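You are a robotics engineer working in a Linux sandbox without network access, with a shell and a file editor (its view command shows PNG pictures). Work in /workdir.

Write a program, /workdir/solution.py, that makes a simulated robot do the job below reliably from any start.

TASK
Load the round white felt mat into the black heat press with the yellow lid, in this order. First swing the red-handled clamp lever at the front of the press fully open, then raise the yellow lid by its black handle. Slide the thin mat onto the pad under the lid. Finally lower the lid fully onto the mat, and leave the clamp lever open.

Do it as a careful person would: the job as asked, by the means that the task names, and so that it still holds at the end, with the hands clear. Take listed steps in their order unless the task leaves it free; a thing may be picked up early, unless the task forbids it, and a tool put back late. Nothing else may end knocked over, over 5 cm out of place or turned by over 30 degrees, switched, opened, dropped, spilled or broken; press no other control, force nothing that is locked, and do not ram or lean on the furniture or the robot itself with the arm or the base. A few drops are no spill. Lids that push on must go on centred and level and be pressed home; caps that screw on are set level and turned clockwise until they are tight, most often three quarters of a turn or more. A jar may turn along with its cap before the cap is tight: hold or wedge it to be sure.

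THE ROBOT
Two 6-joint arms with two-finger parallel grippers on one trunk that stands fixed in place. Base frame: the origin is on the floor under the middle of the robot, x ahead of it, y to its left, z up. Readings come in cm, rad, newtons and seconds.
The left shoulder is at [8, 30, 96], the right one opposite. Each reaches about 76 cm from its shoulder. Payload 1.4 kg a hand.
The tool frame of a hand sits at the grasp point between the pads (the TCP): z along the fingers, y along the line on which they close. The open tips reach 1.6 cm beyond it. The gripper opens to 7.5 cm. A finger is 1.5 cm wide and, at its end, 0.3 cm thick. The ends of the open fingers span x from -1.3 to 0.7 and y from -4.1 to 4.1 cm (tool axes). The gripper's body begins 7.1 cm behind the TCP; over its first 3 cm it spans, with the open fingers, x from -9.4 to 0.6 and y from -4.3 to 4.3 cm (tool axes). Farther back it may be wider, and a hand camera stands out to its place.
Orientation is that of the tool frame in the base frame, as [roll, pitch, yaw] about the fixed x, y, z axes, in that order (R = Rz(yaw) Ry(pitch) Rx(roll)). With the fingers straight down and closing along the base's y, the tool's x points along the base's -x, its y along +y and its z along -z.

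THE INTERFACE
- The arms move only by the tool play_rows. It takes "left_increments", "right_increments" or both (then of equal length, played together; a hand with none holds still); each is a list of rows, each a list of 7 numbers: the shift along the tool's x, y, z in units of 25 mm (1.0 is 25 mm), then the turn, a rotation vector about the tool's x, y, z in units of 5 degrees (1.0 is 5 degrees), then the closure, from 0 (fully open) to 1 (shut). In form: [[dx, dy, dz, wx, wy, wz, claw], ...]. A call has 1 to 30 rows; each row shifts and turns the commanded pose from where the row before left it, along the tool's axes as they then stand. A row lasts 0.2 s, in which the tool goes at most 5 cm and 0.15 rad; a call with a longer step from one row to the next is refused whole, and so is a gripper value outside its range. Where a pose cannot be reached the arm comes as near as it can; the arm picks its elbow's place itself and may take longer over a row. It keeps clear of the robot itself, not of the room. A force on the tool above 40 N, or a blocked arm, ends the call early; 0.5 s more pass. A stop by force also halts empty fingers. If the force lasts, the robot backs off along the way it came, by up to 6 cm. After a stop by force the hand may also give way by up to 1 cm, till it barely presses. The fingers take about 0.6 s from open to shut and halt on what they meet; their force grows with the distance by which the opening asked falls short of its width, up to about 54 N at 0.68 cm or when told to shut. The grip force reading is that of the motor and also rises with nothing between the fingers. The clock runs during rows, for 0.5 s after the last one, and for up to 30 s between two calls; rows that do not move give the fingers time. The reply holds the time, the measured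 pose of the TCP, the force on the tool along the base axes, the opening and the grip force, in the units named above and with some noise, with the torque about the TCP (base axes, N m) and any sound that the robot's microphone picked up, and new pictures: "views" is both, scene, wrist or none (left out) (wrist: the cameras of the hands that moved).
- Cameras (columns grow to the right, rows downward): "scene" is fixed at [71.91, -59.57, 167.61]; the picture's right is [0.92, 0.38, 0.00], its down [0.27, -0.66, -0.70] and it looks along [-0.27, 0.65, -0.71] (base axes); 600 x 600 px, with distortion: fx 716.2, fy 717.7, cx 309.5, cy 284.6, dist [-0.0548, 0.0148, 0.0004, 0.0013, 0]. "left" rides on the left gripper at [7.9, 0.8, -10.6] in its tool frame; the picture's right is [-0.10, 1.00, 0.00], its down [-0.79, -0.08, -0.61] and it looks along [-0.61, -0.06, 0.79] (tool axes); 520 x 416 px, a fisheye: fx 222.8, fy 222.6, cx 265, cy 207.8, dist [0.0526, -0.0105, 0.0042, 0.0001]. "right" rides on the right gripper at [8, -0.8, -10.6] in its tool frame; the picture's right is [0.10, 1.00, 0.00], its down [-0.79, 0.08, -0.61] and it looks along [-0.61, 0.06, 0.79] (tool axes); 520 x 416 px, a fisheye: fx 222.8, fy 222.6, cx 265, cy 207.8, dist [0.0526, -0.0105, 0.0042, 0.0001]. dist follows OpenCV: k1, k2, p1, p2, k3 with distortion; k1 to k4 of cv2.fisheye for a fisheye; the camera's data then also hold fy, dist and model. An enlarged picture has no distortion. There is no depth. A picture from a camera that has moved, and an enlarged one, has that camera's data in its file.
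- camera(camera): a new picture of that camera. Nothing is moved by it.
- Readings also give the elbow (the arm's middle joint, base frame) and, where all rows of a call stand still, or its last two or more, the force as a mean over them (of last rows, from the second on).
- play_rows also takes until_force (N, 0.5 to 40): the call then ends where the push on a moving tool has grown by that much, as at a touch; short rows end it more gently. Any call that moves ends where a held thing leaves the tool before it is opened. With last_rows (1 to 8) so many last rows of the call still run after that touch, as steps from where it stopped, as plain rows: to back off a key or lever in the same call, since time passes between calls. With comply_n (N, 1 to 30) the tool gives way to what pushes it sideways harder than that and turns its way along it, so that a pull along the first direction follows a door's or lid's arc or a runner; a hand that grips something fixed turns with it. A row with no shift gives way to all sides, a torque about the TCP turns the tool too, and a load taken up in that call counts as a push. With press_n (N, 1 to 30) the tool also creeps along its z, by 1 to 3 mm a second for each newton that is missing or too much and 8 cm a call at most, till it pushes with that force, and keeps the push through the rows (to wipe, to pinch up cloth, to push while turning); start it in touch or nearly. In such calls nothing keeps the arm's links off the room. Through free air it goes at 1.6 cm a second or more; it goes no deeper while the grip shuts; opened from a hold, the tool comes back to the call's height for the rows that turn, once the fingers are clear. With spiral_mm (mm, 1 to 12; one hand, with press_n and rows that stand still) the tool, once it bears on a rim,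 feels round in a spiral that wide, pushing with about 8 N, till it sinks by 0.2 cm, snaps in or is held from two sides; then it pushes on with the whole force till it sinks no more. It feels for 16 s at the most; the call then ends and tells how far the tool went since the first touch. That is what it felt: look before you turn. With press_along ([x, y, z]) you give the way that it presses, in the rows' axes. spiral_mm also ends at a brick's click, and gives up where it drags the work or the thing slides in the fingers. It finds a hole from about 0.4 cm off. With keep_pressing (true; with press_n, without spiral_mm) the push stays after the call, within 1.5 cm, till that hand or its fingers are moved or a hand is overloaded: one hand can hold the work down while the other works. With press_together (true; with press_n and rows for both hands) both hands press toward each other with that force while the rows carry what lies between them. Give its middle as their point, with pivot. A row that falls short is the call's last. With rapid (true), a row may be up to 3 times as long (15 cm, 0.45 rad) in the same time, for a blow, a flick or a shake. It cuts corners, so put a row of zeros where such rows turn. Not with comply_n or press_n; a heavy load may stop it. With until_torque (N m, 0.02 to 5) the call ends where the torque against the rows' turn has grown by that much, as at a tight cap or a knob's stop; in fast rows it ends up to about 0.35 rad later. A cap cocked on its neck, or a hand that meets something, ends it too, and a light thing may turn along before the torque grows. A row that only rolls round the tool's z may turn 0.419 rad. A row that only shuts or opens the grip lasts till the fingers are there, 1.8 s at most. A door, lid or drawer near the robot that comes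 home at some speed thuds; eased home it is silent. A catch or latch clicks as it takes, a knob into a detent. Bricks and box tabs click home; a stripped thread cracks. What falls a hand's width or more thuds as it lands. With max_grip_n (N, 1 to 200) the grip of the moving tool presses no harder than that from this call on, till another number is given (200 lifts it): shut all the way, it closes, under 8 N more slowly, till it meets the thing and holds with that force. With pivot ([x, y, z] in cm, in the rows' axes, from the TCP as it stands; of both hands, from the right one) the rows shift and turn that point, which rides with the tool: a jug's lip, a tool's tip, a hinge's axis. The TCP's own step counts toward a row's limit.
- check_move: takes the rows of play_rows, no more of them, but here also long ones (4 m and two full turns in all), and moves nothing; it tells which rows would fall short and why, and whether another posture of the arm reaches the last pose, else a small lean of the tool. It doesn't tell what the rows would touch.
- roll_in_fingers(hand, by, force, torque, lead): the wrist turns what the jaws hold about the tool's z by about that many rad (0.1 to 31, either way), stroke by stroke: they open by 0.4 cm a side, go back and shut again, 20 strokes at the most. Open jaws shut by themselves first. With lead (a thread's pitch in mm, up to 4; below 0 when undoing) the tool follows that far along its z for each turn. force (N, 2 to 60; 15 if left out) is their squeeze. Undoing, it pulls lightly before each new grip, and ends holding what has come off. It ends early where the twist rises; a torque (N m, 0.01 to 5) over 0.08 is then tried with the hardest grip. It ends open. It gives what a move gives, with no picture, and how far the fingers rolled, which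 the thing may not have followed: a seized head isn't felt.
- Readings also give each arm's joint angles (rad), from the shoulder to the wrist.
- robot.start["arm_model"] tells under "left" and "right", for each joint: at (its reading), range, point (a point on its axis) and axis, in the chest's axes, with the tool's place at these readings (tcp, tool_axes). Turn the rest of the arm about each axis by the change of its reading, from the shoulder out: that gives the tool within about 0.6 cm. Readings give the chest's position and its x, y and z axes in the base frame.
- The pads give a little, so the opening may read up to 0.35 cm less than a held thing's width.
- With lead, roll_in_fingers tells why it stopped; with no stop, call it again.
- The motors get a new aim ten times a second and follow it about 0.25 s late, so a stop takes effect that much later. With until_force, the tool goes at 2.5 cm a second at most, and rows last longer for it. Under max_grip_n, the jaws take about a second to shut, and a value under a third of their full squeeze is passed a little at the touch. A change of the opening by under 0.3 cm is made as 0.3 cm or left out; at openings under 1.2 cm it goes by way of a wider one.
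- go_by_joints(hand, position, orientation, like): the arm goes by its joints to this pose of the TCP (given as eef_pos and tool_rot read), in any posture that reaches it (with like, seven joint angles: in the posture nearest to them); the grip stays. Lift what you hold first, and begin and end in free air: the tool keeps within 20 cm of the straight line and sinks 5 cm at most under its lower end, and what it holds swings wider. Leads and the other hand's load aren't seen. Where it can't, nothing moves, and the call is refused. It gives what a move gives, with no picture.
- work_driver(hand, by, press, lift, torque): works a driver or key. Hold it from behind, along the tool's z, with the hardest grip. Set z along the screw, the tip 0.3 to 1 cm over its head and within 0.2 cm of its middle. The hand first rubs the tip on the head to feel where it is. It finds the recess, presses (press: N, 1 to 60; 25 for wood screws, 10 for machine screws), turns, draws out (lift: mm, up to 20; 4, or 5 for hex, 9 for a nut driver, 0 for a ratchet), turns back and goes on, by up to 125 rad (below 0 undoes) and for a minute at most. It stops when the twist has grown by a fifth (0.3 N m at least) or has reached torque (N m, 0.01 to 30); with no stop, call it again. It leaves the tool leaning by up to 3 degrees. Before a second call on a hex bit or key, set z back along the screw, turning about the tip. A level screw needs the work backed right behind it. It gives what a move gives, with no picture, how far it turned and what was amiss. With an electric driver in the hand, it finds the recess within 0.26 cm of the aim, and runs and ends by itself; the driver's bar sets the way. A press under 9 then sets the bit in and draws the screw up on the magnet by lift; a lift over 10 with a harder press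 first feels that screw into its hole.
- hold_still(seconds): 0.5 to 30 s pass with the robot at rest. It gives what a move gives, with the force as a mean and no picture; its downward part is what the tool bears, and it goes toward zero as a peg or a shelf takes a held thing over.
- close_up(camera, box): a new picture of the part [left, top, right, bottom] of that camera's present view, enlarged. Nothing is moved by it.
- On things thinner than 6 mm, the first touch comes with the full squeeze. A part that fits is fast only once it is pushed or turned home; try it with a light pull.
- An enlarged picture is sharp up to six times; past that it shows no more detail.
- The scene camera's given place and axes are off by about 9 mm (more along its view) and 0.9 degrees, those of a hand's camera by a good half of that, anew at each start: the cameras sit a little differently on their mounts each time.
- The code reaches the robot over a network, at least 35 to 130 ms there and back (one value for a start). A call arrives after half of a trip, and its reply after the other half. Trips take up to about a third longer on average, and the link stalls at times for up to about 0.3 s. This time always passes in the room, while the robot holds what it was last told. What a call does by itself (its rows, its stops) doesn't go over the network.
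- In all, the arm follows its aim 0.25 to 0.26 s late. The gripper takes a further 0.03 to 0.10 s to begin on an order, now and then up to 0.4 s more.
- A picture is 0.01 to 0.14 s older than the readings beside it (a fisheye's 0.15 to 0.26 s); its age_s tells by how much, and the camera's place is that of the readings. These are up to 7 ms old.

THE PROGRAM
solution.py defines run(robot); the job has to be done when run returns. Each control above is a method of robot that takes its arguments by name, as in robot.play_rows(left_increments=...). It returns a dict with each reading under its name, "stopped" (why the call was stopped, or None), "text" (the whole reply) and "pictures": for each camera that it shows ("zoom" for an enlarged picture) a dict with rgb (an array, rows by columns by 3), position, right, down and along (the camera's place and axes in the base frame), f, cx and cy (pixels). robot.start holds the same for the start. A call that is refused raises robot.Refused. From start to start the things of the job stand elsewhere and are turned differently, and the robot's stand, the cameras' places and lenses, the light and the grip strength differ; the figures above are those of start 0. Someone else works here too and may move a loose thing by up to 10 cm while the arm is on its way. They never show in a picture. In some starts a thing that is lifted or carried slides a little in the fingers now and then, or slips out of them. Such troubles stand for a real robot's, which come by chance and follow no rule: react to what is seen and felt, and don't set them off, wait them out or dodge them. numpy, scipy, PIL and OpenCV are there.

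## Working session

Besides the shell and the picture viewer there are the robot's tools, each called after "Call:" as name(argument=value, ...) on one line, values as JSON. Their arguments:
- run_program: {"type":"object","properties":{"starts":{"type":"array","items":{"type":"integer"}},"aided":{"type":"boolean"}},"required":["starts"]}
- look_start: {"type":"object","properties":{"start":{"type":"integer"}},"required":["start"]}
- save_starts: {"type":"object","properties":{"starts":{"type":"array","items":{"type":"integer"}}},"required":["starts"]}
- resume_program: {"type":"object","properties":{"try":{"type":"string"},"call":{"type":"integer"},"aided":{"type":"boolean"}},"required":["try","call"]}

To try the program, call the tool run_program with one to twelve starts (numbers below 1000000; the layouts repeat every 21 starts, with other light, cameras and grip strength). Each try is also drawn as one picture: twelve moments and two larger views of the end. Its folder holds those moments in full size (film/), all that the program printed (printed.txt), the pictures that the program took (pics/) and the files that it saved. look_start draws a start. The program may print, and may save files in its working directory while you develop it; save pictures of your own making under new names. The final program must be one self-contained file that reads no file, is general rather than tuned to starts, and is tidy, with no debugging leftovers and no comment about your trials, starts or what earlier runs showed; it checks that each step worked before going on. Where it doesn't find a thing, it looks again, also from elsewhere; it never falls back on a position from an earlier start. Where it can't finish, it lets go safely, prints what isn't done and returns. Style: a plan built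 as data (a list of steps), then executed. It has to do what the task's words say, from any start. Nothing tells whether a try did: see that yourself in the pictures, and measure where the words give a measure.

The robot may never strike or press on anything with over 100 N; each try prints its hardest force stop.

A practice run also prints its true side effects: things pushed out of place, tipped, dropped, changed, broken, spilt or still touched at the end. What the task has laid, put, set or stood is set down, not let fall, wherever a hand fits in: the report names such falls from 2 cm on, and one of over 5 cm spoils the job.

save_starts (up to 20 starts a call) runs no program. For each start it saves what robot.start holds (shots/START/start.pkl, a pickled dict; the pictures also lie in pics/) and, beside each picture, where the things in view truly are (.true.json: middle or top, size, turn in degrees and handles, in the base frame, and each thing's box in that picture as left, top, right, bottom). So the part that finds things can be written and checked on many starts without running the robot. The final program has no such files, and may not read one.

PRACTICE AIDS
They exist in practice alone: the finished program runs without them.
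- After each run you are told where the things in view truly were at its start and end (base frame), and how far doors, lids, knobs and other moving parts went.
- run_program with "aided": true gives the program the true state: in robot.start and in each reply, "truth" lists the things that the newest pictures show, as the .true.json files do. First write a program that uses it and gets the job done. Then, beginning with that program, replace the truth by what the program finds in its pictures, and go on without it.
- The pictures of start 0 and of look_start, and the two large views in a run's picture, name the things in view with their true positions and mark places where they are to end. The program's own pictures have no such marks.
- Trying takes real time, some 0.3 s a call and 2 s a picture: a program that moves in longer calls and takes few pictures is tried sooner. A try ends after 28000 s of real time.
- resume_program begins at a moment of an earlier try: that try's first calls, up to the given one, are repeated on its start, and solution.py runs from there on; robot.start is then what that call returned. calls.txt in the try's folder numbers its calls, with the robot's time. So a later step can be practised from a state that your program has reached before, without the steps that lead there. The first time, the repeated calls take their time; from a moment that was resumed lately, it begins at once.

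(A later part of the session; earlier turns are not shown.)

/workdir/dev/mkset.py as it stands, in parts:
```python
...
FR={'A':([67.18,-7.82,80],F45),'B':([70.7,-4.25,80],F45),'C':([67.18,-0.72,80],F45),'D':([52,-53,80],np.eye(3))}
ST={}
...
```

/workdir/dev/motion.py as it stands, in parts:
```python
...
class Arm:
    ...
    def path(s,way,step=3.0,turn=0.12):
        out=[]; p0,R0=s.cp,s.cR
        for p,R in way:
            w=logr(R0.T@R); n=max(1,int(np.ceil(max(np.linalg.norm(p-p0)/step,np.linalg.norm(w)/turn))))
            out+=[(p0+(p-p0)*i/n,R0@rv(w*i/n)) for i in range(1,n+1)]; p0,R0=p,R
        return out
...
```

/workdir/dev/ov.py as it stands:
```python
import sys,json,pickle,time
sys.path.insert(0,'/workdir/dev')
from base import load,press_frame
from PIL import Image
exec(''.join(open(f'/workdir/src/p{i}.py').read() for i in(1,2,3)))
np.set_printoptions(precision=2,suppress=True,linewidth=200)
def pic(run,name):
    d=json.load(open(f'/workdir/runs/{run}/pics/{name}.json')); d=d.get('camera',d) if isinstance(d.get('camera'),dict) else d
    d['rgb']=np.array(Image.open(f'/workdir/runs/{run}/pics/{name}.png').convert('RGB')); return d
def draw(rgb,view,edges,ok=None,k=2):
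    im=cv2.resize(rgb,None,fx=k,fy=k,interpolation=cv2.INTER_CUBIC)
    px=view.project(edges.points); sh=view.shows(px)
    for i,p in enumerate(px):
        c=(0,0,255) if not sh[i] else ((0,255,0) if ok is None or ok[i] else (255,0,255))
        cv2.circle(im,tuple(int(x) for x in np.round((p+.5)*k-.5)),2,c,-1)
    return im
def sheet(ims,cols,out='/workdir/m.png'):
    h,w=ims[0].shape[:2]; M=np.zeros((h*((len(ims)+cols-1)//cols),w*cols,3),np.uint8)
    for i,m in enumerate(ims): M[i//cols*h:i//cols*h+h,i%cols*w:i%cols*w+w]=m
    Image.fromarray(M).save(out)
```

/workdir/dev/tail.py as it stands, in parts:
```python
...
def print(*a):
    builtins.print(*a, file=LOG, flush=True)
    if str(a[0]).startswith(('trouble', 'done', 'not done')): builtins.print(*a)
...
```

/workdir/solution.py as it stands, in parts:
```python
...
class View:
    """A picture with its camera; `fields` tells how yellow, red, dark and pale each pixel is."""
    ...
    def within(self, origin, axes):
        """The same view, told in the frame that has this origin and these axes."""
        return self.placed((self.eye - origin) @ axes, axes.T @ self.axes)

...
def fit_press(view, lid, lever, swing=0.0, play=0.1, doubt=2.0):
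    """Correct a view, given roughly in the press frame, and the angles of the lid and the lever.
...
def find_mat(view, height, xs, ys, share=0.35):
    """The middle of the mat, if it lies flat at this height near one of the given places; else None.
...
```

Call:
run_program(starts=[109,110,111,112,113,114,115,116,117,118,119,120])

```text
start 109: the program ran to its end; ended at 297 s after 198 calls; force stops 0; side effects: none; picture: runs/051_start109/film.png
truly, at the start (base frame, cm): heat press clamp lever middle [57.0, -18.0, 95.8], turned to -0.0 degrees (shut 0.0, open 65.0); heat press lid middle [67.1, -7.8, 89.9], turned to -0.0 degrees (shut 0.0, open 65.0); felt slipmat middle [45.0, 3.7, 80.1], turned -37.0 degrees; board wiper middle [33.9, 19.8, 81.5], turned 135.0 degrees; heat press temperature knob middle [59.8, -21.5, 83.7], turned to -0.0 degrees (shut -135.0, open 135.0); sprung clamp tongue middle [58.3, -16.6, 90.0], slid to 0.22 (shut 0.0, open 0.5); heat press switch middle [63.2, -25.2, 83.1], turned to -18.0 degrees (shut -18.0, open 18.0); desk fan speed dial middle [54.1, 21.6, 84.7], turned to 0.0 degrees (shut 0.0, open 120.0); desk fan middle [59.0, 26.5, 99.9], turned -45.0 degrees; desk fan vanes middle [56.1, 23.6, 106.5], turned to -0.0 degrees (shut 0.0, open 180.0); fan cord middle [63.6, 42.1, 83.8]; fan plug middle [64.9, 46.5, 97.0], turned -45.0 degrees; heat press middle [69.3, -5.7, 88.0], turned -45.0 degrees
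truly, at the end (base frame, cm): heat press clamp lever middle [52.0, -23.0, 89.3], turned to 65.0 degrees (shut 0.0, open 65.0); heat press lid middle [67.1, -7.8, 90.0], turned to 0.2 degrees (shut 0.0, open 65.0); felt slipmat middle [67.1, -7.7, 87.3], turned -63.0 degrees; heat press pad top [67.2, -7.8, 87.2], turned -45.0 degrees; board wiper middle [33.9, 19.8, 81.5], turned 135.0 degrees; desk fan vanes middle [56.1, 23.6, 106.5], turned to -0.0 degrees (shut 0.0, open 180.0); desk fan speed dial middle [54.1, 21.6, 84.7], turned to 0.0 degrees (shut 0.0, open 120.0); desk fan middle [59.0, 26.5, 99.9], turned -45.0 degrees; sprung clamp tongue middle [58.3, -16.6, 90.3], slid to -0.0 (shut 0.0, open 0.5); heat press temperature knob middle [59.8, -21.5, 83.7], turned to 0.0 degrees (shut -135.0, open 135.0); heat press switch middle [63.2, -25.2, 83.1], turned to -18.0 degrees (shut -18.0, open 18.0); fan plug middle [64.9, 46.5, 97.0], turned -45.0 degrees; fan cord middle [63.6, 42.1, 83.8]
truly, parts that move: heat press clamp lever turns from 0 (shut) to 65 (open) degrees: -0 at the start, -0 to 65 on the way, 65 at the end; heat press lid turns from 0 (shut) to 65 (open) degrees: -0 at the start, -0 to 56 on the way, 0.2 at the end; heat press temperature knob turns from -135 (shut) to 135 (open) degrees: -0 at the start, -0 to -0 on the way, 0 at the end; sprung clamp tongue slides from 0 (shut) to 5 (open) mm: 2.2 at the start, -0 to 2.2 on the way, -0 at the end; heat press switch turns from -18 (shut) to 18 (open) degrees: -18 at the start, -18 to -18 on the way, -18 at the end; desk fan speed dial turns from 0 (shut) to 120 (open) degrees: 0 at the start, 0 to 0 on the way, 0 at the end; desk fan vanes turns from 0 (shut) to 180 (open) degrees: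 -0 at the start, -0 to -0 on the way, -0 at the end
find the press and the table's edge
open the clamp lever
raise the lid
raise the lid
raise the lid
draw the mat to the table's edge
take the mat
lay the mat on the pad
slide the mat to the middle of the pad
slide the mat to the middle of the pad
lower the lid
take the hands away
done: the mat lies on the pad, the lid is down and the clamp lever is open

start 110: the program ran to its end; ended at 298 s after 193 calls; force stops 1, the hardest at 40 N; side effects: none; picture: runs/051_start110/film.png
truly, at the start (base frame, cm): heat press clamp lever middle [57.0, -18.0, 95.8], turned to -0.0 degrees (shut 0.0, open 65.0); heat press lid middle [67.1, -7.8, 89.9], turned to -0.0 degrees (shut 0.0, open 65.0); felt slipmat middle [48.8, 5.9, 80.1], turned 44.0 degrees; board wiper middle [33.9, 19.8, 81.5], turned 135.0 degrees; heat press temperature knob middle [59.8, -21.5, 83.7], turned to -0.0 degrees (shut -135.0, open 135.0); sprung clamp tongue middle [58.3, -16.6, 90.0], slid to 0.22 (shut 0.0, open 0.5); heat press switch middle [63.2, -25.2, 83.1], turned to -18.0 degrees (shut -18.0, open 18.0); desk fan speed dial middle [54.1, 21.5, 84.7], turned to 0.0 degrees (shut 0.0, open 120.0); desk fan middle [59.0, 26.5, 99.9], turned -45.0 degrees; desk fan vanes middle [56.1, 23.6, 106.5], turned to 0.0 degrees (shut 0.0, open 180.0); fan cord middle [63.6, 42.1, 83.8]; fan plug middle [64.9, 46.5, 97.0], turned -45.0 degrees; heat press middle [69.3, -5.7, 88.0], turned -45.0 degrees
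truly, at the end (base frame, cm): heat press clamp lever middle [52.0, -23.0, 89.3], turned to 65.0 degrees (shut 0.0, open 65.0); heat press lid middle [67.1, -7.8, 89.9], turned to 0.2 degrees (shut 0.0, open 65.0); felt slipmat middle [67.0, -7.6, 87.3], turned 5.0 degrees; heat press pad top [67.2, -7.8, 87.2], turned -45.0 degrees; board wiper middle [33.9, 19.8, 81.5], turned 135.0 degrees; desk fan vanes middle [56.1, 23.6, 106.5], turned to 0.0 degrees (shut 0.0, open 180.0); desk fan speed dial middle [54.1, 21.5, 84.7], turned to 0.0 degrees (shut 0.0, open 120.0); desk fan middle [59.0, 26.5, 99.9], turned -45.0 degrees; sprung clamp tongue middle [58.3, -16.6, 90.3], slid to -0.0 (shut 0.0, open 0.5); heat press temperature knob middle [59.8, -21.5, 83.7], turned to 0.0 degrees (shut -135.0, open 135.0); fan cord middle [63.6, 42.1, 83.8]
truly, parts that move: heat press clamp lever turns from 0 (shut) to 65 (open) degrees: -0 at the start, -0 to 65 on the way, 65 at the end; heat press lid turns from 0 (shut) to 65 (open) degrees: -0 at the start, -0 to 55.5 on the way, 0.2 at the end; heat press temperature knob turns from -135 (shut) to 135 (open) degrees: -0 at the start, -0 to -0 on the way, 0 at the end; sprung clamp tongue slides from 0 (shut) to 5 (open) mm: 2.2 at the start, -0 to 2.2 on the way, -0 at the end; heat press switch turns from -18 (shut) to 18 (open) degrees: -18 at the start, -18 to -18 on the way, -18 at the end; desk fan speed dial turns from 0 (shut) to 120 (open) degrees: 0 at the start, 0 to 0 on the way, 0 at the end; desk fan vanes turns from 0 (shut) to 180 (open) degrees: 0 at the start, 0 to 0 on the way, 0 at the end
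find the press and the table's edge
open the clamp lever
raise the lid
raise the lid
raise the lid
draw the mat to the table's edge
take the mat
lay the mat on the pad
slide the mat to the middle of the pad
slide the mat to the middle of the pad
lower the lid
take the hands away
done: the mat lies on the pad, the lid is down and the clamp lever is open

start 111: the program ran to its end; ended at 299 s after 207 calls; force stops 0; side effects: none; picture: runs/051_start111/film.png
truly, at the start (base frame, cm): heat press clamp lever middle [57.0, -18.0, 95.8], turned to -0.0 degrees (shut 0.0, open 65.0); heat press lid middle [67.1, -7.8, 89.9], turned to -0.0 degrees (shut 0.0, open 65.0); felt slipmat middle [44.8, 5.5, 80.1], turned 151.0 degrees; board wiper middle [33.9, 19.8, 81.5], turned 135.0 degrees; heat press temperature knob middle [59.8, -21.5, 83.7], turned to -0.0 degrees (shut -135.0, open 135.0); sprung clamp tongue middle [58.3, -16.6, 90.0], slid to 0.22 (shut 0.0, open 0.5); heat press switch middle [63.2, -25.2, 83.1], turned to -18.0 degrees (shut -18.0, open 18.0); desk fan speed dial middle [54.1, 21.5, 84.7], turned to 0.0 degrees (shut 0.0, open 120.0); desk fan middle [59.0, 26.5, 99.9], turned -45.0 degrees; desk fan vanes middle [56.1, 23.6, 106.5], turned to 0.0 degrees (shut 0.0, open 180.0); fan cord middle [63.6, 42.1, 83.8]; fan plug middle [64.9, 46.5, 97.0], turned -45.0 degrees; heat press middle [69.3, -5.7, 88.0], turned -45.0 degrees
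truly, at the end (base frame, cm): heat press clamp lever middle [52.0, -23.0, 89.3], turned to 65.0 degrees (shut 0.0, open 65.0); heat press lid middle [67.1, -7.8, 89.9], turned to 0.1 degrees (shut 0.0, open 65.0); felt slipmat middle [67.2, -7.6, 87.3], turned 124.0 degrees; heat press pad top [67.2, -7.8, 87.2], turned -45.0 degrees; board wiper middle [33.9, 19.8, 81.5], turned 135.0 degrees; desk fan vanes middle [56.1, 23.6, 106.5], turned to 0.0 degrees (shut 0.0, open 180.0); desk fan speed dial middle [54.1, 21.5, 84.7], turned to 0.0 degrees (shut 0.0, open 120.0); desk fan middle [59.0, 26.5, 99.9], turned -45.0 degrees; sprung clamp tongue middle [58.3, -16.6, 90.3], slid to -0.0 (shut 0.0, open 0.5); heat press temperature knob middle [59.8, -21.5, 83.7], turned to -0.0 degrees (shut -135.0, open 135.0); fan plug middle [64.9, 46.5, 97.0], turned -45.0 degrees; fan cord middle [63.6, 42.1, 83.8]
truly, parts that move: heat press clamp lever turns from 0 (shut) to 65 (open) degrees: -0 at the start, -0 to 65 on the way, 65 at the end; heat press lid turns from 0 (shut) to 65 (open) degrees: -0 at the start, -0 to 55.7 on the way, 0.1 at the end; heat press temperature knob turns from -135 (shut) to 135 (open) degrees: -0 at the start, -0 to -0 on the way, -0 at the end; sprung clamp tongue slides from 0 (shut) to 5 (open) mm: 2.2 at the start, -0 to 2.2 on the way, -0 at the end; heat press switch turns from -18 (shut) to 18 (open) degrees: -18 at the start, -18 to -18 on the way, -18 at the end; desk fan speed dial turns from 0 (shut) to 120 (open) degrees: 0 at the start, 0 to 0 on the way, 0 at the end; desk fan vanes turns from 0 (shut) to 180 (open) degrees: 0 at the start, 0 to 0 on the way, 0 at the end
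find the press and the table's edge
open the clamp lever
raise the lid
raise the lid
raise the lid
draw the mat to the table's edge
take the mat
lay the mat on the pad
slide the mat to the middle of the pad
slide the mat to the middle of the pad
slide the mat to the middle of the pad
lower the lid
take the hands away
done: the mat lies on the pad, the lid is down and the clamp lever is open

start 112: the program ran to its end; ended at 322 s after 229 calls; force stops 0; side effects: none; picture: runs/051_start112/film.png
truly, at the start (base frame, cm): heat press clamp lever middle [57.0, -18.0, 95.8], turned to -0.0 degrees (shut 0.0, open 65.0); heat press lid middle [67.1, -7.8, 89.9], turned to -0.0 degrees (shut 0.0, open 65.0); felt slipmat middle [45.3, 4.5, 80.1], turned -45.0 degrees; board wiper middle [33.9, 19.8, 81.5], turned 135.0 degrees; heat press temperature knob middle [59.8, -21.5, 83.7], turned to -0.0 degrees (shut -135.0, open 135.0); sprung clamp tongue middle [58.3, -16.6, 90.0], slid to 0.22 (shut 0.0, open 0.5); heat press switch middle [63.2, -25.2, 83.1], turned to -18.0 degrees (shut -18.0, open 18.0); desk fan speed dial middle [54.1, 21.6, 84.8], turned to 0.0 degrees (shut 0.0, open 120.0); desk fan middle [59.1, 26.6, 100.0], turned -45.0 degrees; desk fan vanes middle [56.2, 23.6, 106.5], turned to -0.3 degrees (shut 0.0, open 180.0); fan cord middle [63.6, 42.1, 83.8]; fan plug middle [64.9, 46.5, 97.0], turned -45.0 degrees; heat press middle [69.3, -5.7, 88.0], turned -45.0 degrees
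truly, at the end (base frame, cm): heat press clamp lever middle [52.0, -23.0, 89.3], turned to 65.0 degrees (shut 0.0, open 65.0); heat press lid middle [67.1, -7.8, 90.0], turned to 0.2 degrees (shut 0.0, open 65.0); felt slipmat middle [67.0, -7.8, 87.4], turned -72.0 degrees; heat press pad top [67.2, -7.8, 87.2], turned -45.0 degrees; board wiper middle [33.9, 19.8, 81.5], turned 135.0 degrees; desk fan vanes middle [56.1, 23.6, 106.5], turned to -0.3 degrees (shut 0.0, open 180.0); desk fan speed dial middle [54.1, 21.6, 84.7], turned to 0.0 degrees (shut 0.0, open 120.0); desk fan middle [59.1, 26.5, 99.9], turned -45.0 degrees; sprung clamp tongue middle [58.3, -16.6, 90.3], slid to -0.0 (shut 0.0, open 0.5); heat press temperature knob middle [59.8, -21.5, 83.7], turned to 0.0 degrees (shut -135.0, open 135.0); heat press switch middle [63.2, -25.2, 83.1], turned to -18.0 degrees (shut -18.0, open 18.0); fan cord middle [63.6, 42.1, 83.8]
truly, parts that move: heat press clamp lever turns from 0 (shut) to 65 (open) degrees: -0 at the start, -0 to 65 on the way, 65 at the end; heat press lid turns from 0 (shut) to 65 (open) degrees: -0 at the start, -0 to 55.6 on the way, 0.2 at the end; heat press temperature knob turns from -135 (shut) to 135 (open) degrees: -0 at the start, -0 to -0 on the way, 0 at the end; sprung clamp tongue slides from 0 (shut) to 5 (open) mm: 2.2 at the start, -0 to 2.2 on the way, -0 at the end; heat press switch turns from -18 (shut) to 18 (open) degrees: -18 at the start, -18 to -18 on the way, -18 at the end; desk fan speed dial turns from 0 (shut) to 120 (open) degrees: 0 at the start, 0 to 0 on the way, 0 at the end; desk fan vanes turns from 0 (shut) to 180 (open) degrees: -0.3 at the start, -0.3 to -0.3 on the way, -0.3 at the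 end
find the press and the table's edge
open the clamp lever
raise the lid
raise the lid
raise the lid
draw the mat to the table's edge
draw the mat to the table's edge
take the mat
lay the mat on the pad
slide the mat to the middle of the pad
slide the mat to the middle of the pad
slide the mat to the middle of the pad
lower the lid
take the hands away
done: the mat lies on the pad, the lid is down and the clamp lever is open

start 113: the program ran to its end; ended at 334 s after 228 calls; force stops 0; side effects: none; picture: runs/051_start113/film.png
truly, at the start (base frame, cm): heat press clamp lever middle [60.5, -14.4, 95.8], turned to -0.0 degrees (shut 0.0, open 65.0); heat press lid middle [70.7, -4.3, 89.9], turned to -0.0 degrees (shut 0.0, open 65.0); felt slipmat middle [46.7, 9.8, 80.1], turned 141.0 degrees; heat press pad top [70.7, -4.2, 87.2], turned -45.0 degrees; board wiper middle [37.5, 23.3, 81.5], turned 135.0 degrees; heat press temperature knob middle [63.3, -18.0, 83.7], turned to -0.0 degrees (shut -135.0, open 135.0); desk fan speed dial middle [57.6, 25.1, 84.7], turned to 0.0 degrees (shut 0.0, open 120.0); sprung clamp tongue middle [61.9, -13.1, 90.0], slid to 0.22 (shut 0.0, open 0.5); heat press switch middle [66.7, -21.7, 83.1], turned to -18.0 degrees (shut -18.0, open 18.0); desk fan middle [62.6, 30.0, 99.9], turned -45.0 degrees; desk fan vanes middle [59.6, 27.1, 106.5], turned to 0.0 degrees (shut 0.0, open 180.0); fan cord middle [67.1, 45.6, 83.8]; fan plug middle [68.5, 50.1, 97.0], turned -45.0 degrees; heat press middle [72.8, -2.1, 88.0], turned -45.0 degrees
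truly, at the end (base frame, cm): heat press clamp lever middle [55.5, -19.4, 89.3], turned to 65.0 degrees (shut 0.0, open 65.0); heat press lid middle [70.7, -4.3, 90.0], turned to 0.2 degrees (shut 0.0, open 65.0); felt slipmat middle [70.7, -4.2, 87.3], turned 116.0 degrees; heat press pad top [70.7, -4.2, 87.2], turned -45.0 degrees; board wiper middle [37.5, 23.3, 81.5], turned 135.0 degrees; desk fan vanes middle [59.6, 27.1, 106.5], turned to 0.0 degrees (shut 0.0, open 180.0); desk fan speed dial middle [57.6, 25.1, 84.7], turned to 0.0 degrees (shut 0.0, open 120.0); desk fan middle [62.6, 30.0, 99.9], turned -45.0 degrees; sprung clamp tongue middle [61.8, -13.1, 90.3], slid to -0.0 (shut 0.0, open 0.5); heat press temperature knob middle [63.3, -18.0, 83.7], turned to 0.0 degrees (shut -135.0, open 135.0)
truly, parts that move: heat press clamp lever turns from 0 (shut) to 65 (open) degrees: -0 at the start, -0 to 65 on the way, 65 at the end; heat press lid turns from 0 (shut) to 65 (open) degrees: -0 at the start, -0 to 54 on the way, 0.2 at the end; heat press temperature knob turns from -135 (shut) to 135 (open) degrees: -0 at the start, -0 to -0 on the way, 0 at the end; desk fan speed dial turns from 0 (shut) to 120 (open) degrees: 0 at the start, 0 to 0 on the way, 0 at the end; sprung clamp tongue slides from 0 (shut) to 5 (open) mm: 2.2 at the start, -0 to 2.2 on the way, -0 at the end; heat press switch turns from -18 (shut) to 18 (open) degrees: -18 at the start, -18 to -18 on the way, -18 at the end; desk fan vanes turns from 0 (shut) to 180 (open) degrees: 0 at the start, 0 to 0 on the way, 0 at the end
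find the press and the table's edge
open the clamp lever
raise the lid
raise the lid
raise the lid
draw the mat to the table's edge
draw the mat to the table's edge
take the mat
lay the mat on the pad
slide the mat to the middle of the pad
slide the mat to the middle of the pad
lower the lid
take the hands away
done: the mat lies on the pad, the lid is down and the clamp lever is open

start 114: the program ran to its end; ended at 266 s after 181 calls; force stops 0; side effects: none; picture: runs/051_start114/film.png
truly, at the start (base frame, cm): heat press clamp lever middle [37.6, -53.0, 95.8], turned to -0.0 degrees (shut 0.0, open 65.0); heat press lid middle [51.9, -53.0, 89.9], turned to -0.0 degrees (shut 0.0, open 65.0); felt slipmat middle [49.1, -27.2, 80.1], turned 89.0 degrees; heat press pad top [52.0, -53.0, 87.2], turned -90.0 degrees; heat press switch middle [36.8, -62.5, 83.1], turned to -18.0 degrees (shut -18.0, open 18.0); heat press temperature knob middle [37.0, -57.5, 83.7], turned to -0.0 degrees (shut -135.0, open 135.0); sprung clamp tongue middle [39.5, -53.0, 90.0], slid to 0.22 (shut 0.0, open 0.5); sponge middle [32.0, 54.8, 92.6]; side plate middle [54.0, 57.8, 92.0], turned 90.0 degrees; heat press middle [55.0, -53.0, 88.0], turned -90.0 degrees; top tea unit drawer middle [54.9, 67.5, 78.7], slid to 0.0 (shut 0.0, open 47.5); board wiper middle [48.0, -10.0, 81.5], turned 90.0 degrees; side plate middle [75.0, 57.8, 92.0], turned 90.0 degrees; slice of bread middle [75.1, 57.8, 92.3]
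truly, at the end (base frame, cm): heat press clamp lever middle [30.5, -53.0, 89.3], turned to 65.0 degrees (shut 0.0, open 65.0); heat press lid middle [51.9, -53.0, 90.0], turned to 0.2 degrees (shut 0.0, open 65.0); felt slipmat middle [52.1, -52.7, 87.3], turned 59.0 degrees; heat press pad top [52.0, -53.0, 87.2], turned -90.0 degrees; sponge middle [32.0, 54.8, 92.6]; sprung clamp tongue middle [39.5, -53.0, 90.3], slid to -0.0 (shut 0.0, open 0.5); heat press temperature knob middle [37.0, -57.5, 83.7], turned to -0.0 degrees (shut -135.0, open 135.0); board wiper middle [48.0, -10.0, 81.5], turned 90.0 degrees; heat press switch middle [36.8, -62.5, 83.1], turned to -18.0 degrees (shut -18.0, open 18.0); side plate middle [54.0, 57.8, 92.0], turned 90.0 degrees; desk fan vanes middle [66.3, -23.0, 106.5], turned to 0.0 degrees (shut 0.0, open 180.0); desk fan speed dial middle [63.5, -23.0, 84.7], turned to 0.0 degrees (shut 0.0, open 120.0); heat press middle [55.0, -53.0, 88.0], turned -90.0 degrees
truly, parts that move: heat press clamp lever turns from 0 (shut) to 65 (open) degrees: -0 at the start, -0 to 65 on the way, 65 at the end; heat press lid turns from 0 (shut) to 65 (open) degrees: -0 at the start, -0 to 54.5 on the way, 0.2 at the end; heat press switch turns from -18 (shut) to 18 (open) degrees: -18 at the start, -18 to -18 on the way, -18 at the end; heat press temperature knob turns from -135 (shut) to 135 (open) degrees: -0 at the start, -0 to -0 on the way, -0 at the end; sprung clamp tongue slides from 0 (shut) to 5 (open) mm: 2.2 at the start, -0 to 2.2 on the way, -0 at the end; top tea unit drawer slides from 0 (shut) to 475 (open) mm: 0 at the start, 0 to 0 on the way, 0 at the end; desk fan vanes turns from 0 (shut) to 180 (open) degrees: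 0 at the start, 0 to 0 on the way, 0 at the end; desk fan speed dial turns from 0 (shut) to 120 (open) degrees: 0 at the start, 0 to 0 on the way, 0 at the end
find the press and the table's edge
open the clamp lever
raise the lid
raise the lid
draw the mat to the table's edge
take the mat
lay the mat on the pad
slide the mat to the middle of the pad
slide the mat to the middle of the pad
lower the lid
lower the lid
take the hands away
done: the mat lies on the pad, the lid is down and the clamp lever is open

start 115: the program ran to its end; ended at 249 s after 182 calls; force stops 0; side effects: none; picture: runs/051_start115/film.png
truly, at the start (base frame, cm): heat press clamp lever middle [37.6, -53.0, 95.8], turned to -0.0 degrees (shut 0.0, open 65.0); heat press lid middle [51.9, -53.0, 89.9], turned to -0.0 degrees (shut 0.0, open 65.0); felt slipmat middle [41.3, -29.0, 80.1], turned -175.0 degrees; heat press switch middle [36.8, -62.5, 83.1], turned to -18.0 degrees (shut -18.0, open 18.0); heat press temperature knob middle [37.0, -57.5, 83.7], turned to -0.0 degrees (shut -135.0, open 135.0); sprung clamp tongue middle [39.5, -53.0, 90.0], slid to 0.22 (shut 0.0, open 0.5); side plate middle [54.0, 57.8, 92.0], turned 90.0 degrees; heat press middle [55.0, -53.0, 88.0], turned -90.0 degrees; board wiper middle [48.0, -10.0, 81.5], turned 90.0 degrees; top tea unit drawer middle [54.9, 67.5, 78.7], slid to 0.0 (shut 0.0, open 47.5); guitar tuner button middle [33.5, -100.2, 99.1], slid to -0.0 (shut 0.0, open 0.3)
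truly, at the end (base frame, cm): heat press clamp lever middle [30.5, -53.0, 89.3], turned to 65.0 degrees (shut 0.0, open 65.0); heat press lid middle [51.9, -53.0, 90.0], turned to 0.2 degrees (shut 0.0, open 65.0); felt slipmat middle [51.9, -52.6, 87.4], turned 157.0 degrees; sponge middle [32.0, 54.8, 92.6]; sprung clamp tongue middle [39.5, -53.0, 90.3], slid to -0.0 (shut 0.0, open 0.5); heat press temperature knob middle [37.0, -57.5, 83.7], turned to 0.0 degrees (shut -135.0, open 135.0); board wiper middle [48.0, -10.0, 81.5], turned 90.0 degrees; side plate middle [54.0, 57.8, 92.0], turned 90.0 degrees; desk fan speed dial middle [63.5, -23.0, 84.7], turned to 0.0 degrees (shut 0.0, open 120.0); heat press middle [55.0, -53.0, 88.0], turned -90.0 degrees; desk fan vanes middle [66.3, -23.0, 106.5], turned to 0.0 degrees (shut 0.0, open 180.0)
truly, parts that move: heat press clamp lever turns from 0 (shut) to 65 (open) degrees: -0 at the start, -0 to 65 on the way, 65 at the end; heat press lid turns from 0 (shut) to 65 (open) degrees: -0 at the start, -0 to 56.4 on the way, 0.2 at the end; heat press switch turns from -18 (shut) to 18 (open) degrees: -18 at the start, -18 to -18 on the way, -18 at the end; heat press temperature knob turns from -135 (shut) to 135 (open) degrees: -0 at the start, -0 to -0 on the way, 0 at the end; sprung clamp tongue slides from 0 (shut) to 5 (open) mm: 2.2 at the start, -0 to 2.2 on the way, -0 at the end; top tea unit drawer slides from 0 (shut) to 475 (open) mm: 0 at the start, 0 to 0 on the way, 0 at the end; guitar tuner button slides from 0 (shut) to 3 (open) mm: -0 at the start, -0 to -0 on the way, -0 at the end; desk fan speed dial turns from 0 (shut) to 120 (open) degrees: 0 at the start, 0 to 0 on the way, 0 at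 the end
find the press and the table's edge
open the clamp lever
raise the lid
raise the lid
draw the mat to the table's edge
take the mat
lay the mat on the pad
slide the mat to the middle of the pad
slide the mat to the middle of the pad
lower the lid
lower the lid
take the hands away
done: the mat lies on the pad, the lid is down and the clamp lever is open

start 116: the program ran to its end; ended at 296 s after 194 calls; force stops 1, the hardest at 40 N; side effects: none; picture: runs/051_start116/film.png
truly, at the start (base frame, cm): heat press clamp lever middle [57.0, -18.0, 95.8], turned to -0.0 degrees (shut 0.0, open 65.0); heat press lid middle [67.1, -7.8, 89.9], turned to -0.0 degrees (shut 0.0, open 65.0); felt slipmat middle [44.5, 4.1, 80.1], turned -131.0 degrees; board wiper middle [33.9, 19.8, 81.5], turned 135.0 degrees; heat press temperature knob middle [59.8, -21.5, 83.7], turned to -0.0 degrees (shut -135.0, open 135.0); sprung clamp tongue middle [58.3, -16.6, 90.0], slid to 0.22 (shut 0.0, open 0.5); heat press switch middle [63.2, -25.2, 83.1], turned to -18.0 degrees (shut -18.0, open 18.0); desk fan speed dial middle [54.1, 21.5, 84.7], turned to 0.0 degrees (shut 0.0, open 120.0); desk fan middle [59.0, 26.5, 99.9], turned -45.0 degrees; desk fan vanes middle [56.1, 23.6, 106.5], turned to 0.0 degrees (shut 0.0, open 180.0); fan cord middle [63.6, 42.1, 83.8]; fan plug middle [64.9, 46.5, 97.0], turned -45.0 degrees; heat press middle [69.3, -5.7, 88.0], turned -45.0 degrees
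truly, at the end (base frame, cm): heat press clamp lever middle [52.0, -23.0, 89.3], turned to 65.0 degrees (shut 0.0, open 65.0); heat press lid middle [67.1, -7.8, 90.0], turned to 0.2 degrees (shut 0.0, open 65.0); felt slipmat middle [66.8, -7.5, 87.4], turned -170.0 degrees; heat press pad top [67.2, -7.8, 87.2], turned -45.0 degrees; board wiper middle [33.9, 19.8, 81.5], turned 135.0 degrees; desk fan vanes middle [56.1, 23.6, 106.5], turned to 0.0 degrees (shut 0.0, open 180.0); desk fan speed dial middle [54.1, 21.5, 84.7], turned to 0.0 degrees (shut 0.0, open 120.0); desk fan middle [59.0, 26.5, 99.9], turned -45.0 degrees; sprung clamp tongue middle [58.3, -16.6, 90.4], slid to -0.0 (shut 0.0, open 0.5); heat press temperature knob middle [59.8, -21.5, 83.7], turned to 0.0 degrees (shut -135.0, open 135.0); fan cord middle [63.6, 42.1, 83.8]
truly, parts that move: heat press clamp lever turns from 0 (shut) to 65 (open) degrees: -0 at the start, -0 to 65 on the way, 65 at the end; heat press lid turns from 0 (shut) to 65 (open) degrees: -0 at the start, -0 to 53.4 on the way, 0.2 at the end; heat press temperature knob turns from -135 (shut) to 135 (open) degrees: -0 at the start, -0 to -0 on the way, 0 at the end; sprung clamp tongue slides from 0 (shut) to 5 (open) mm: 2.2 at the start, -0 to 2.2 on the way, -0 at the end; heat press switch turns from -18 (shut) to 18 (open) degrees: -18 at the start, -18 to -18 on the way, -18 at the end; desk fan speed dial turns from 0 (shut) to 120 (open) degrees: 0 at the start, 0 to 0 on the way, 0 at the end; desk fan vanes turns from 0 (shut) to 180 (open) degrees: 0 at the start, 0 to 0 on the way, 0 at the end
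find the press and the table's edge
open the clamp lever
raise the lid
raise the lid
raise the lid
draw the mat to the table's edge
take the mat
lay the mat on the pad
slide the mat to the middle of the pad
slide the mat to the middle of the pad
lower the lid
take the hands away
done: the mat lies on the pad, the lid is down and the clamp lever is open

start 117: the program ran to its end; ended at 297 s after 206 calls; force stops 0; side effects: none; picture: runs/051_start117/film.png
truly, at the start (base frame, cm): heat press clamp lever middle [57.0, -10.9, 95.8], turned to -0.0 degrees (shut 0.0, open 65.0); heat press lid middle [67.1, -0.8, 89.9], turned to -0.0 degrees (shut 0.0, open 65.0); felt slipmat middle [41.0, 8.2, 80.1], turned -117.0 degrees; board wiper middle [33.9, 26.9, 81.5], turned 135.0 degrees; desk fan speed dial middle [54.1, 28.6, 84.7], turned to 0.0 degrees (shut 0.0, open 120.0); heat press temperature knob middle [59.8, -14.5, 83.7], turned to -0.0 degrees (shut -135.0, open 135.0); heat press switch middle [63.2, -18.2, 83.1], turned to -18.0 degrees (shut -18.0, open 18.0); sprung clamp tongue middle [58.3, -9.6, 90.0], slid to 0.22 (shut 0.0, open 0.5); desk fan middle [59.0, 33.6, 99.9], turned -45.0 degrees; desk fan vanes middle [56.1, 30.6, 106.5], turned to 0.0 degrees (shut 0.0, open 180.0); fan cord middle [63.6, 49.1, 83.8]; fan plug middle [64.9, 53.6, 97.0], turned -45.0 degrees; heat press middle [69.3, 1.4, 88.0], turned -45.0 degrees
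truly, at the end (base frame, cm): heat press clamp lever middle [52.0, -15.9, 89.3], turned to 65.0 degrees (shut 0.0, open 65.0); heat press lid middle [67.1, -0.8, 89.9], turned to 0.1 degrees (shut 0.0, open 65.0); felt slipmat middle [67.1, -0.8, 87.3], turned -143.0 degrees; heat press pad top [67.2, -0.7, 87.2], turned -45.0 degrees; board wiper middle [33.9, 26.9, 81.5], turned 135.0 degrees; desk fan vanes middle [56.1, 30.6, 106.5], turned to 0.0 degrees (shut 0.0, open 180.0); desk fan speed dial middle [54.1, 28.6, 84.7], turned to 0.0 degrees (shut 0.0, open 120.0); desk fan middle [59.0, 33.6, 99.9], turned -45.0 degrees; sprung clamp tongue middle [58.3, -9.6, 90.3], slid to -0.0 (shut 0.0, open 0.5); heat press switch middle [63.2, -18.2, 83.1], turned to -18.0 degrees (shut -18.0, open 18.0)
truly, parts that move: heat press clamp lever turns from 0 (shut) to 65 (open) degrees: -0 at the start, -0 to 65 on the way, 65 at the end; heat press lid turns from 0 (shut) to 65 (open) degrees: -0 at the start, -0 to 56.6 on the way, 0.1 at the end; desk fan speed dial turns from 0 (shut) to 120 (open) degrees: 0 at the start, 0 to 0 on the way, 0 at the end; heat press temperature knob turns from -135 (shut) to 135 (open) degrees: -0 at the start, -0 to -0 on the way, 0 at the end; heat press switch turns from -18 (shut) to 18 (open) degrees: -18 at the start, -18 to -18 on the way, -18 at the end; sprung clamp tongue slides from 0 (shut) to 5 (open) mm: 2.2 at the start, -0 to 2.2 on the way, -0 at the end; desk fan vanes turns from 0 (shut) to 180 (open) degrees: 0 at the start, 0 to 0 on the way, 0 at the end
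find the press and the table's edge
open the clamp lever
raise the lid
raise the lid
raise the lid
draw the mat to the table's edge
trouble: the mat is no longer where it was
draw the mat to the table's edge
take the mat
lay the mat on the pad
slide the mat to the middle of the pad
slide the mat to the middle of the pad
lower the lid
take the hands away
done: the mat lies on the pad, the lid is down and the clamp lever is open

start 118: the program ran to its end; ended at 284 s after 192 calls; force stops 0; side effects: none; picture: runs/051_start118/film.png
truly, at the start (base frame, cm): heat press clamp lever middle [57.0, -18.0, 95.8], turned to -0.0 degrees (shut 0.0, open 65.0); heat press lid middle [67.1, -7.8, 89.9], turned to -0.0 degrees (shut 0.0, open 65.0); felt slipmat middle [40.4, 1.5, 80.1], turned -134.0 degrees; heat press pad top [67.2, -7.8, 87.2], turned -45.0 degrees; board wiper middle [33.9, 19.8, 81.5], turned 135.0 degrees; heat press temperature knob middle [59.8, -21.5, 83.7], turned to -0.0 degrees (shut -135.0, open 135.0); sprung clamp tongue middle [58.3, -16.6, 90.0], slid to 0.22 (shut 0.0, open 0.5); heat press switch middle [63.2, -25.2, 83.1], turned to -18.0 degrees (shut -18.0, open 18.0); desk fan speed dial middle [54.1, 21.5, 84.7], turned to 0.0 degrees (shut 0.0, open 120.0); desk fan middle [59.0, 26.5, 99.9], turned -45.0 degrees; desk fan vanes middle [56.1, 23.6, 106.5], turned to 0.0 degrees (shut 0.0, open 180.0); fan cord middle [63.6, 42.1, 83.8]; fan plug middle [64.9, 46.5, 97.0], turned -45.0 degrees; heat press middle [69.3, -5.7, 88.0], turned -45.0 degrees
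truly, at the end (base frame, cm): heat press clamp lever middle [52.0, -23.0, 89.3], turned to 65.0 degrees (shut 0.0, open 65.0); heat press lid middle [67.1, -7.8, 90.0], turned to 0.2 degrees (shut 0.0, open 65.0); felt slipmat middle [67.3, -7.8, 87.3], turned -160.0 degrees; heat press pad top [67.2, -7.8, 87.2], turned -45.0 degrees; board wiper middle [33.9, 19.8, 81.5], turned 135.0 degrees; desk fan vanes middle [56.1, 23.6, 106.5], turned to 0.0 degrees (shut 0.0, open 180.0); desk fan speed dial middle [54.1, 21.5, 84.7], turned to 0.0 degrees (shut 0.0, open 120.0); desk fan middle [59.0, 26.5, 99.9], turned -45.0 degrees; sprung clamp tongue middle [58.3, -16.6, 90.3], slid to -0.0 (shut 0.0, open 0.5); heat press temperature knob middle [59.8, -21.5, 83.7], turned to 0.0 degrees (shut -135.0, open 135.0); fan cord middle [63.6, 42.1, 83.8]
truly, parts that move: heat press clamp lever turns from 0 (shut) to 65 (open) degrees: -0 at the start, -0 to 65 on the way, 65 at the end; heat press lid turns from 0 (shut) to 65 (open) degrees: -0 at the start, -0 to 55.5 on the way, 0.2 at the end; heat press temperature knob turns from -135 (shut) to 135 (open) degrees: -0 at the start, -0 to -0 on the way, 0 at the end; sprung clamp tongue slides from 0 (shut) to 5 (open) mm: 2.2 at the start, -0 to 2.2 on the way, -0 at the end; heat press switch turns from -18 (shut) to 18 (open) degrees: -18 at the start, -18 to -18 on the way, -18 at the end; desk fan speed dial turns from 0 (shut) to 120 (open) degrees: 0 at the start, 0 to 0 on the way, 0 at the end; desk fan vanes turns from 0 (shut) to 180 (open) degrees: 0 at the start, 0 to 0 on the way, 0 at the end
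find the press and the table's edge
open the clamp lever
raise the lid
raise the lid
raise the lid
draw the mat to the table's edge
take the mat
lay the mat on the pad
slide the mat to the middle of the pad
slide the mat to the middle of the pad
lower the lid
take the hands away
done: the mat lies on the pad, the lid is down and the clamp lever is open

start 119: the program ran to its end; ended at 298 s after 191 calls; force stops 0; side effects: none; picture: runs/051_start119/film.png
truly, at the start (base frame, cm): heat press clamp lever middle [57.0, -18.0, 95.8], turned to -0.0 degrees (shut 0.0, open 65.0); heat press lid middle [67.1, -7.8, 89.9], turned to -0.0 degrees (shut 0.0, open 65.0); felt slipmat middle [48.6, 6.2, 80.1], turned -138.0 degrees; board wiper middle [33.9, 19.8, 81.5], turned 135.0 degrees; heat press temperature knob middle [59.8, -21.5, 83.7], turned to -0.0 degrees (shut -135.0, open 135.0); sprung clamp tongue middle [58.3, -16.6, 90.0], slid to 0.22 (shut 0.0, open 0.5); heat press switch middle [63.2, -25.2, 83.1], turned to -18.0 degrees (shut -18.0, open 18.0); desk fan speed dial middle [54.1, 21.5, 84.7], turned to 0.0 degrees (shut 0.0, open 120.0); desk fan middle [59.0, 26.5, 99.9], turned -45.0 degrees; desk fan vanes middle [56.1, 23.6, 106.5], turned to 0.0 degrees (shut 0.0, open 180.0); fan cord middle [63.6, 42.1, 83.8]; fan plug middle [64.9, 46.5, 97.0], turned -45.0 degrees; heat press middle [69.3, -5.7, 88.0], turned -45.0 degrees
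truly, at the end (base frame, cm): heat press clamp lever middle [52.0, -23.0, 89.3], turned to 65.0 degrees (shut 0.0, open 65.0); heat press lid middle [67.1, -7.8, 90.0], turned to 0.3 degrees (shut 0.0, open 65.0); felt slipmat middle [67.5, -7.9, 87.4], turned -162.0 degrees; heat press pad top [67.2, -7.8, 87.2], turned -45.0 degrees; board wiper middle [33.9, 19.8, 81.5], turned 135.0 degrees; desk fan vanes middle [56.1, 23.6, 106.5], turned to 0.0 degrees (shut 0.0, open 180.0); desk fan speed dial middle [54.1, 21.5, 84.7], turned to 0.0 degrees (shut 0.0, open 120.0); desk fan middle [59.0, 26.5, 99.9], turned -45.0 degrees; sprung clamp tongue middle [58.3, -16.6, 90.4], slid to -0.0 (shut 0.0, open 0.5); heat press temperature knob middle [59.8, -21.5, 83.7], turned to 0.0 degrees (shut -135.0, open 135.0); heat press switch middle [63.2, -25.2, 83.1], turned to -18.0 degrees (shut -18.0, open 18.0); fan cord middle [63.6, 42.1, 83.8]
truly, parts that move: heat press clamp lever turns from 0 (shut) to 65 (open) degrees: -0 at the start, -0 to 65 on the way, 65 at the end; heat press lid turns from 0 (shut) to 65 (open) degrees: -0 at the start, -0 to 53.4 on the way, 0.3 at the end; heat press temperature knob turns from -135 (shut) to 135 (open) degrees: -0 at the start, -0 to -0 on the way, 0 at the end; sprung clamp tongue slides from 0 (shut) to 5 (open) mm: 2.2 at the start, -0 to 2.2 on the way, -0 at the end; heat press switch turns from -18 (shut) to 18 (open) degrees: -18 at the start, -18 to -18 on the way, -18 at the end; desk fan speed dial turns from 0 (shut) to 120 (open) degrees: 0 at the start, 0 to 0 on the way, 0 at the end; desk fan vanes turns from 0 (shut) to 180 (open) degrees: 0 at the start, 0 to 0 on the way, 0 at the end
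find the press and the table's edge
open the clamp lever
raise the lid
raise the lid
raise the lid
draw the mat to the table's edge
take the mat
lay the mat on the pad
slide the mat to the middle of the pad
slide the mat to the middle of the pad
lower the lid
take the hands away
done: the mat lies on the pad, the lid is down and the clamp lever is open

start 120: the program ran to its end; ended at 257 s after 190 calls; force stops 0; side effects: none; picture: runs/051_start120/film.png
truly, at the start (base frame, cm): heat press clamp lever middle [37.6, -53.0, 95.8], turned to -0.0 degrees (shut 0.0, open 65.0); heat press lid middle [51.9, -53.0, 89.9], turned to -0.0 degrees (shut 0.0, open 65.0); felt slipmat middle [47.6, -27.7, 80.1], turned -8.0 degrees; heat press temperature knob middle [37.0, -57.5, 83.7], turned to -0.0 degrees (shut -135.0, open 135.0); sprung clamp tongue middle [39.5, -53.0, 90.0], slid to 0.22 (shut 0.0, open 0.5); side plate middle [54.0, 57.8, 92.0], turned 90.0 degrees; heat press middle [55.0, -53.0, 88.0], turned -90.0 degrees; board wiper middle [48.0, -10.0, 81.5], turned 90.0 degrees; top tea unit drawer middle [54.9, 67.5, 78.7], slid to 0.0 (shut 0.0, open 47.5); guitar tuner button middle [33.5, -100.2, 99.1], slid to -0.0 (shut 0.0, open 0.3)
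truly, at the end (base frame, cm): heat press clamp lever middle [30.5, -53.0, 89.3], turned to 65.0 degrees (shut 0.0, open 65.0); heat press lid middle [51.9, -53.0, 89.9], turned to 0.2 degrees (shut 0.0, open 65.0); felt slipmat middle [52.1, -52.7, 87.3], turned -39.0 degrees; sponge middle [32.0, 54.8, 92.6]; sprung clamp tongue middle [39.5, -53.0, 90.3], slid to -0.0 (shut 0.0, open 0.5); heat press temperature knob middle [37.0, -57.5, 83.7], turned to 0.0 degrees (shut -135.0, open 135.0); board wiper middle [48.0, -10.0, 81.5], turned 90.0 degrees; side plate middle [54.0, 57.8, 92.0], turned 90.0 degrees; heat press middle [55.0, -53.0, 88.0], turned -90.0 degrees; desk fan speed dial middle [63.5, -23.0, 84.7], turned to 0.0 degrees (shut 0.0, open 120.0); desk fan vanes middle [66.3, -23.0, 106.5], turned to 0.0 degrees (shut 0.0, open 180.0)
truly, parts that move: heat press clamp lever turns from 0 (shut) to 65 (open) degrees: -0 at the start, -0 to 65 on the way, 65 at the end; heat press lid turns from 0 (shut) to 65 (open) degrees: -0 at the start, -0 to 55.5 on the way, 0.2 at the end; heat press temperature knob turns from -135 (shut) to 135 (open) degrees: -0 at the start, -0 to -0 on the way, 0 at the end; sprung clamp tongue slides from 0 (shut) to 5 (open) mm: 2.2 at the start, -0 to 2.2 on the way, -0 at the end; top tea unit drawer slides from 0 (shut) to 475 (open) mm: 0 at the start, 0 to 0 on the way, 0 at the end; guitar tuner button slides from 0 (shut) to 3 (open) mm: -0 at the start, -0 to -0 on the way, -0 at the end; desk fan speed dial turns from 0 (shut) to 120 (open) degrees: 0 at the start, 0 to 0 on the way, 0 at the end; desk fan vanes turns from 0 (shut) to 180 (open) degrees: 0 at the start, 0 to 0 on the way, 0 at the end
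find the press and the table's edge
open the clamp lever
raise the lid
raise the lid
draw the mat to the table's edge
take the mat
lay the mat on the pad
slide the mat to the middle of the pad
slide the mat to the middle of the pad
lower the lid
lower the lid
take the hands away
done: the mat lies on the pad, the lid is down and the clamp lever is open
```

View /workdir/runs/051_start117/film.png

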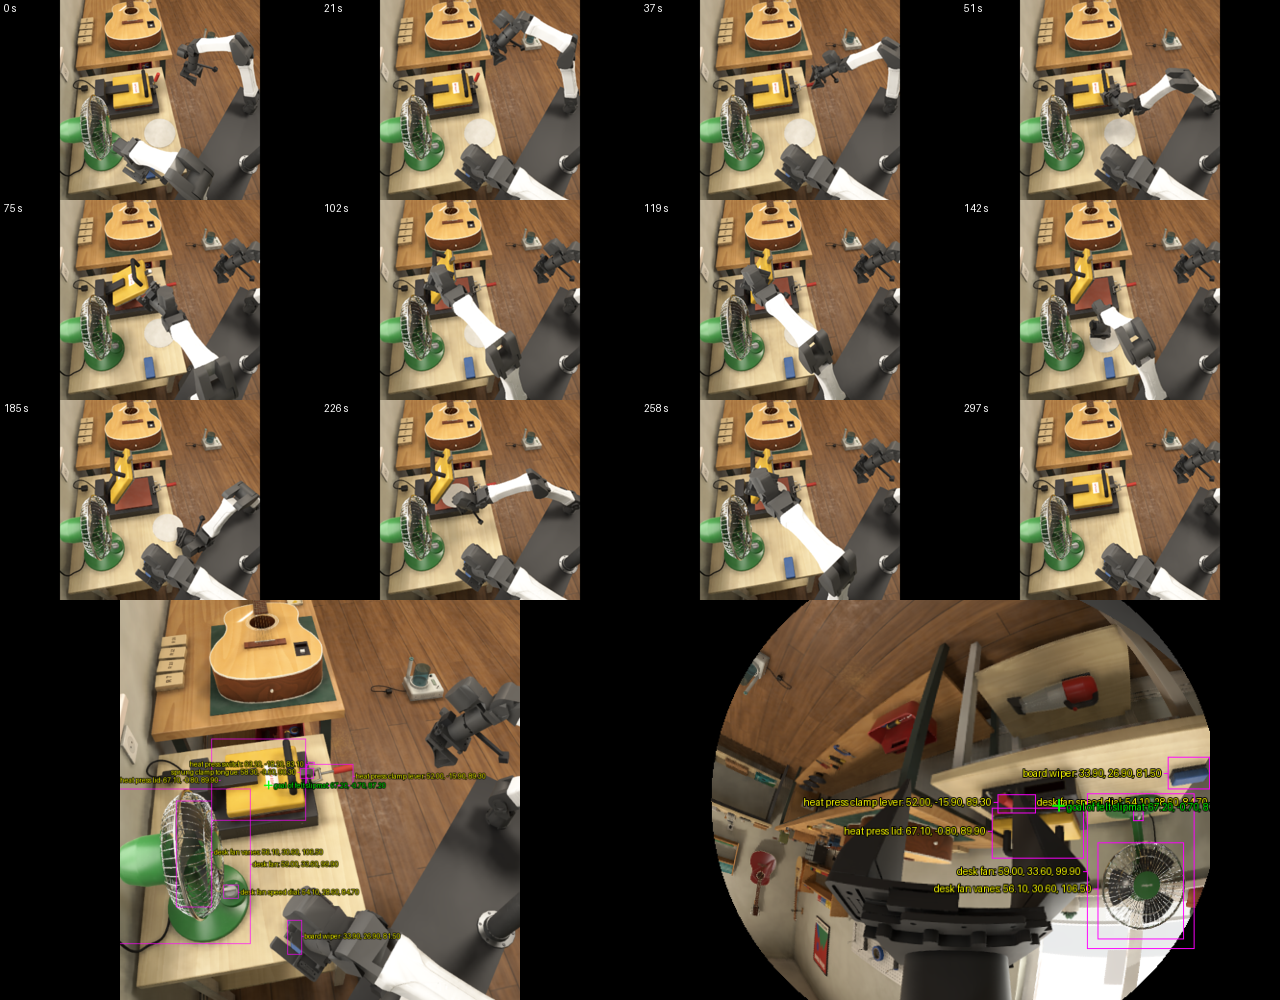

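```bash
cd /workdir; cp solution.py dev/final_051.py; cat > dev/mats.py <<'E'
# where the mat shows in each scene picture of an unaided try
import sys,glob,os
from mkset import *
for run in sys.argv[1:]:
    s=int(run.split('start')[1]); o,F=FR[ST[s%21]]; out=[]
    for p in sorted(glob.glob(f'/workdir/runs/{run}/pics/*.png')):
        n=os.path.basename(p)[:-4]
        if int(n[:3])<60: continue
        v=View(pic(run,n)).within(np.array(o),F)
        r=fit_press(v,55.5,65,2 if 'scene' in n else 9,2,1)
        if r.fit<0.5: continue
        m=find_mat(r.view,0,np.arange(-26,16),np.arange(14,41),0.4)
        if m is not None: out.append(f'{n}:({m[0]:.1f},{m[1]:.1f})')
    print(run,' '.join(out))
E
cd dev; python3 mats.py 051_start112 051_start113 051_start117 049_start103 049_start105
```

```text
051_start112 091_scene:(-6.8,24.2) 093_scene:(-6.8,24.2) 095_left:(-6.8,24.3) 098_left:(-6.7,24.4) 110_left:(-7.2,23.9) 118_left:(-17.0,24.0) 121_left:(-17.0,24.0) 126_left:(-17.2,24.0) 138_right:(-18.0,23.8) 141_right:(-18.0,23.8) 147_right:(-18.1,23.9) 150_right:(-18.1,24.0) 158_scene:(-4.7,31.6)
051_start113 095_scene:(-7.2,27.0) 097_scene:(-7.2,27.0) 099_left:(-7.1,27.0) 102_left:(-7.0,27.1) 110_left:(-6.9,27.1) 120_left:(-17.1,24.2) 122_left:(-17.1,24.2) 131_left:(-17.2,24.3) 139_left:(-18.2,23.7) 144_right:(-18.2,23.6) 147_right:(-18.3,23.7) 155_right:(-18.5,23.9) 160_right:(-18.5,23.8) 171_scene:(-5.6,32.7)
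051_start117 094_scene:(-12.0,24.7) 097_scene:(-12.0,24.7) 099_left:(-12.3,24.9) 102_left:(-12.2,24.9) 108_left:(-4.1,26.2) 112_left:(-4.1,26.2) 114_left:(-3.9,26.2) 123_left:(-4.2,26.1) 130_left:(-17.3,22.7) 135_right:(-17.6,22.6) 138_right:(-17.5,22.7) 143_right:(-17.5,22.9) 146_right:(-17.4,23.2) 153_scene:(-7.8,19.0)
049_start103 096_scene:(-6.2,25.4) 098_scene:(-6.2,25.4) 101_left:(-6.1,25.6) 103_left:(-6.0,25.7) 114_left:(-11.5,21.1) 117_left:(-12.3,21.5) 120_left:(-11.9,22.1) 124_left:(-12.0,22.2) 132_left:(-17.3,23.8) 137_right:(-17.4,23.8) 140_right:(-17.2,23.8) 147_right:(-17.4,23.9) 154_right:(-17.4,24.0) 162_scene:(-8.7,17.2)
049_start105 069_scene:(-6.9,25.9) 085_scene:(-6.9,26.0) 087_scene:(-6.9,25.9) 089_left:(-6.9,26.0) 092_left:(-6.8,26.1) 097_left:(-14.5,26.2) 100_left:(-13.9,25.9) 103_left:(-13.5,26.7) 123_right:(-17.5,23.3) 126_right:(-17.5,23.2) 131_right:(-17.7,23.4) 134_right:(-17.7,23.4) 142_scene:(-11.0,18.5)
```

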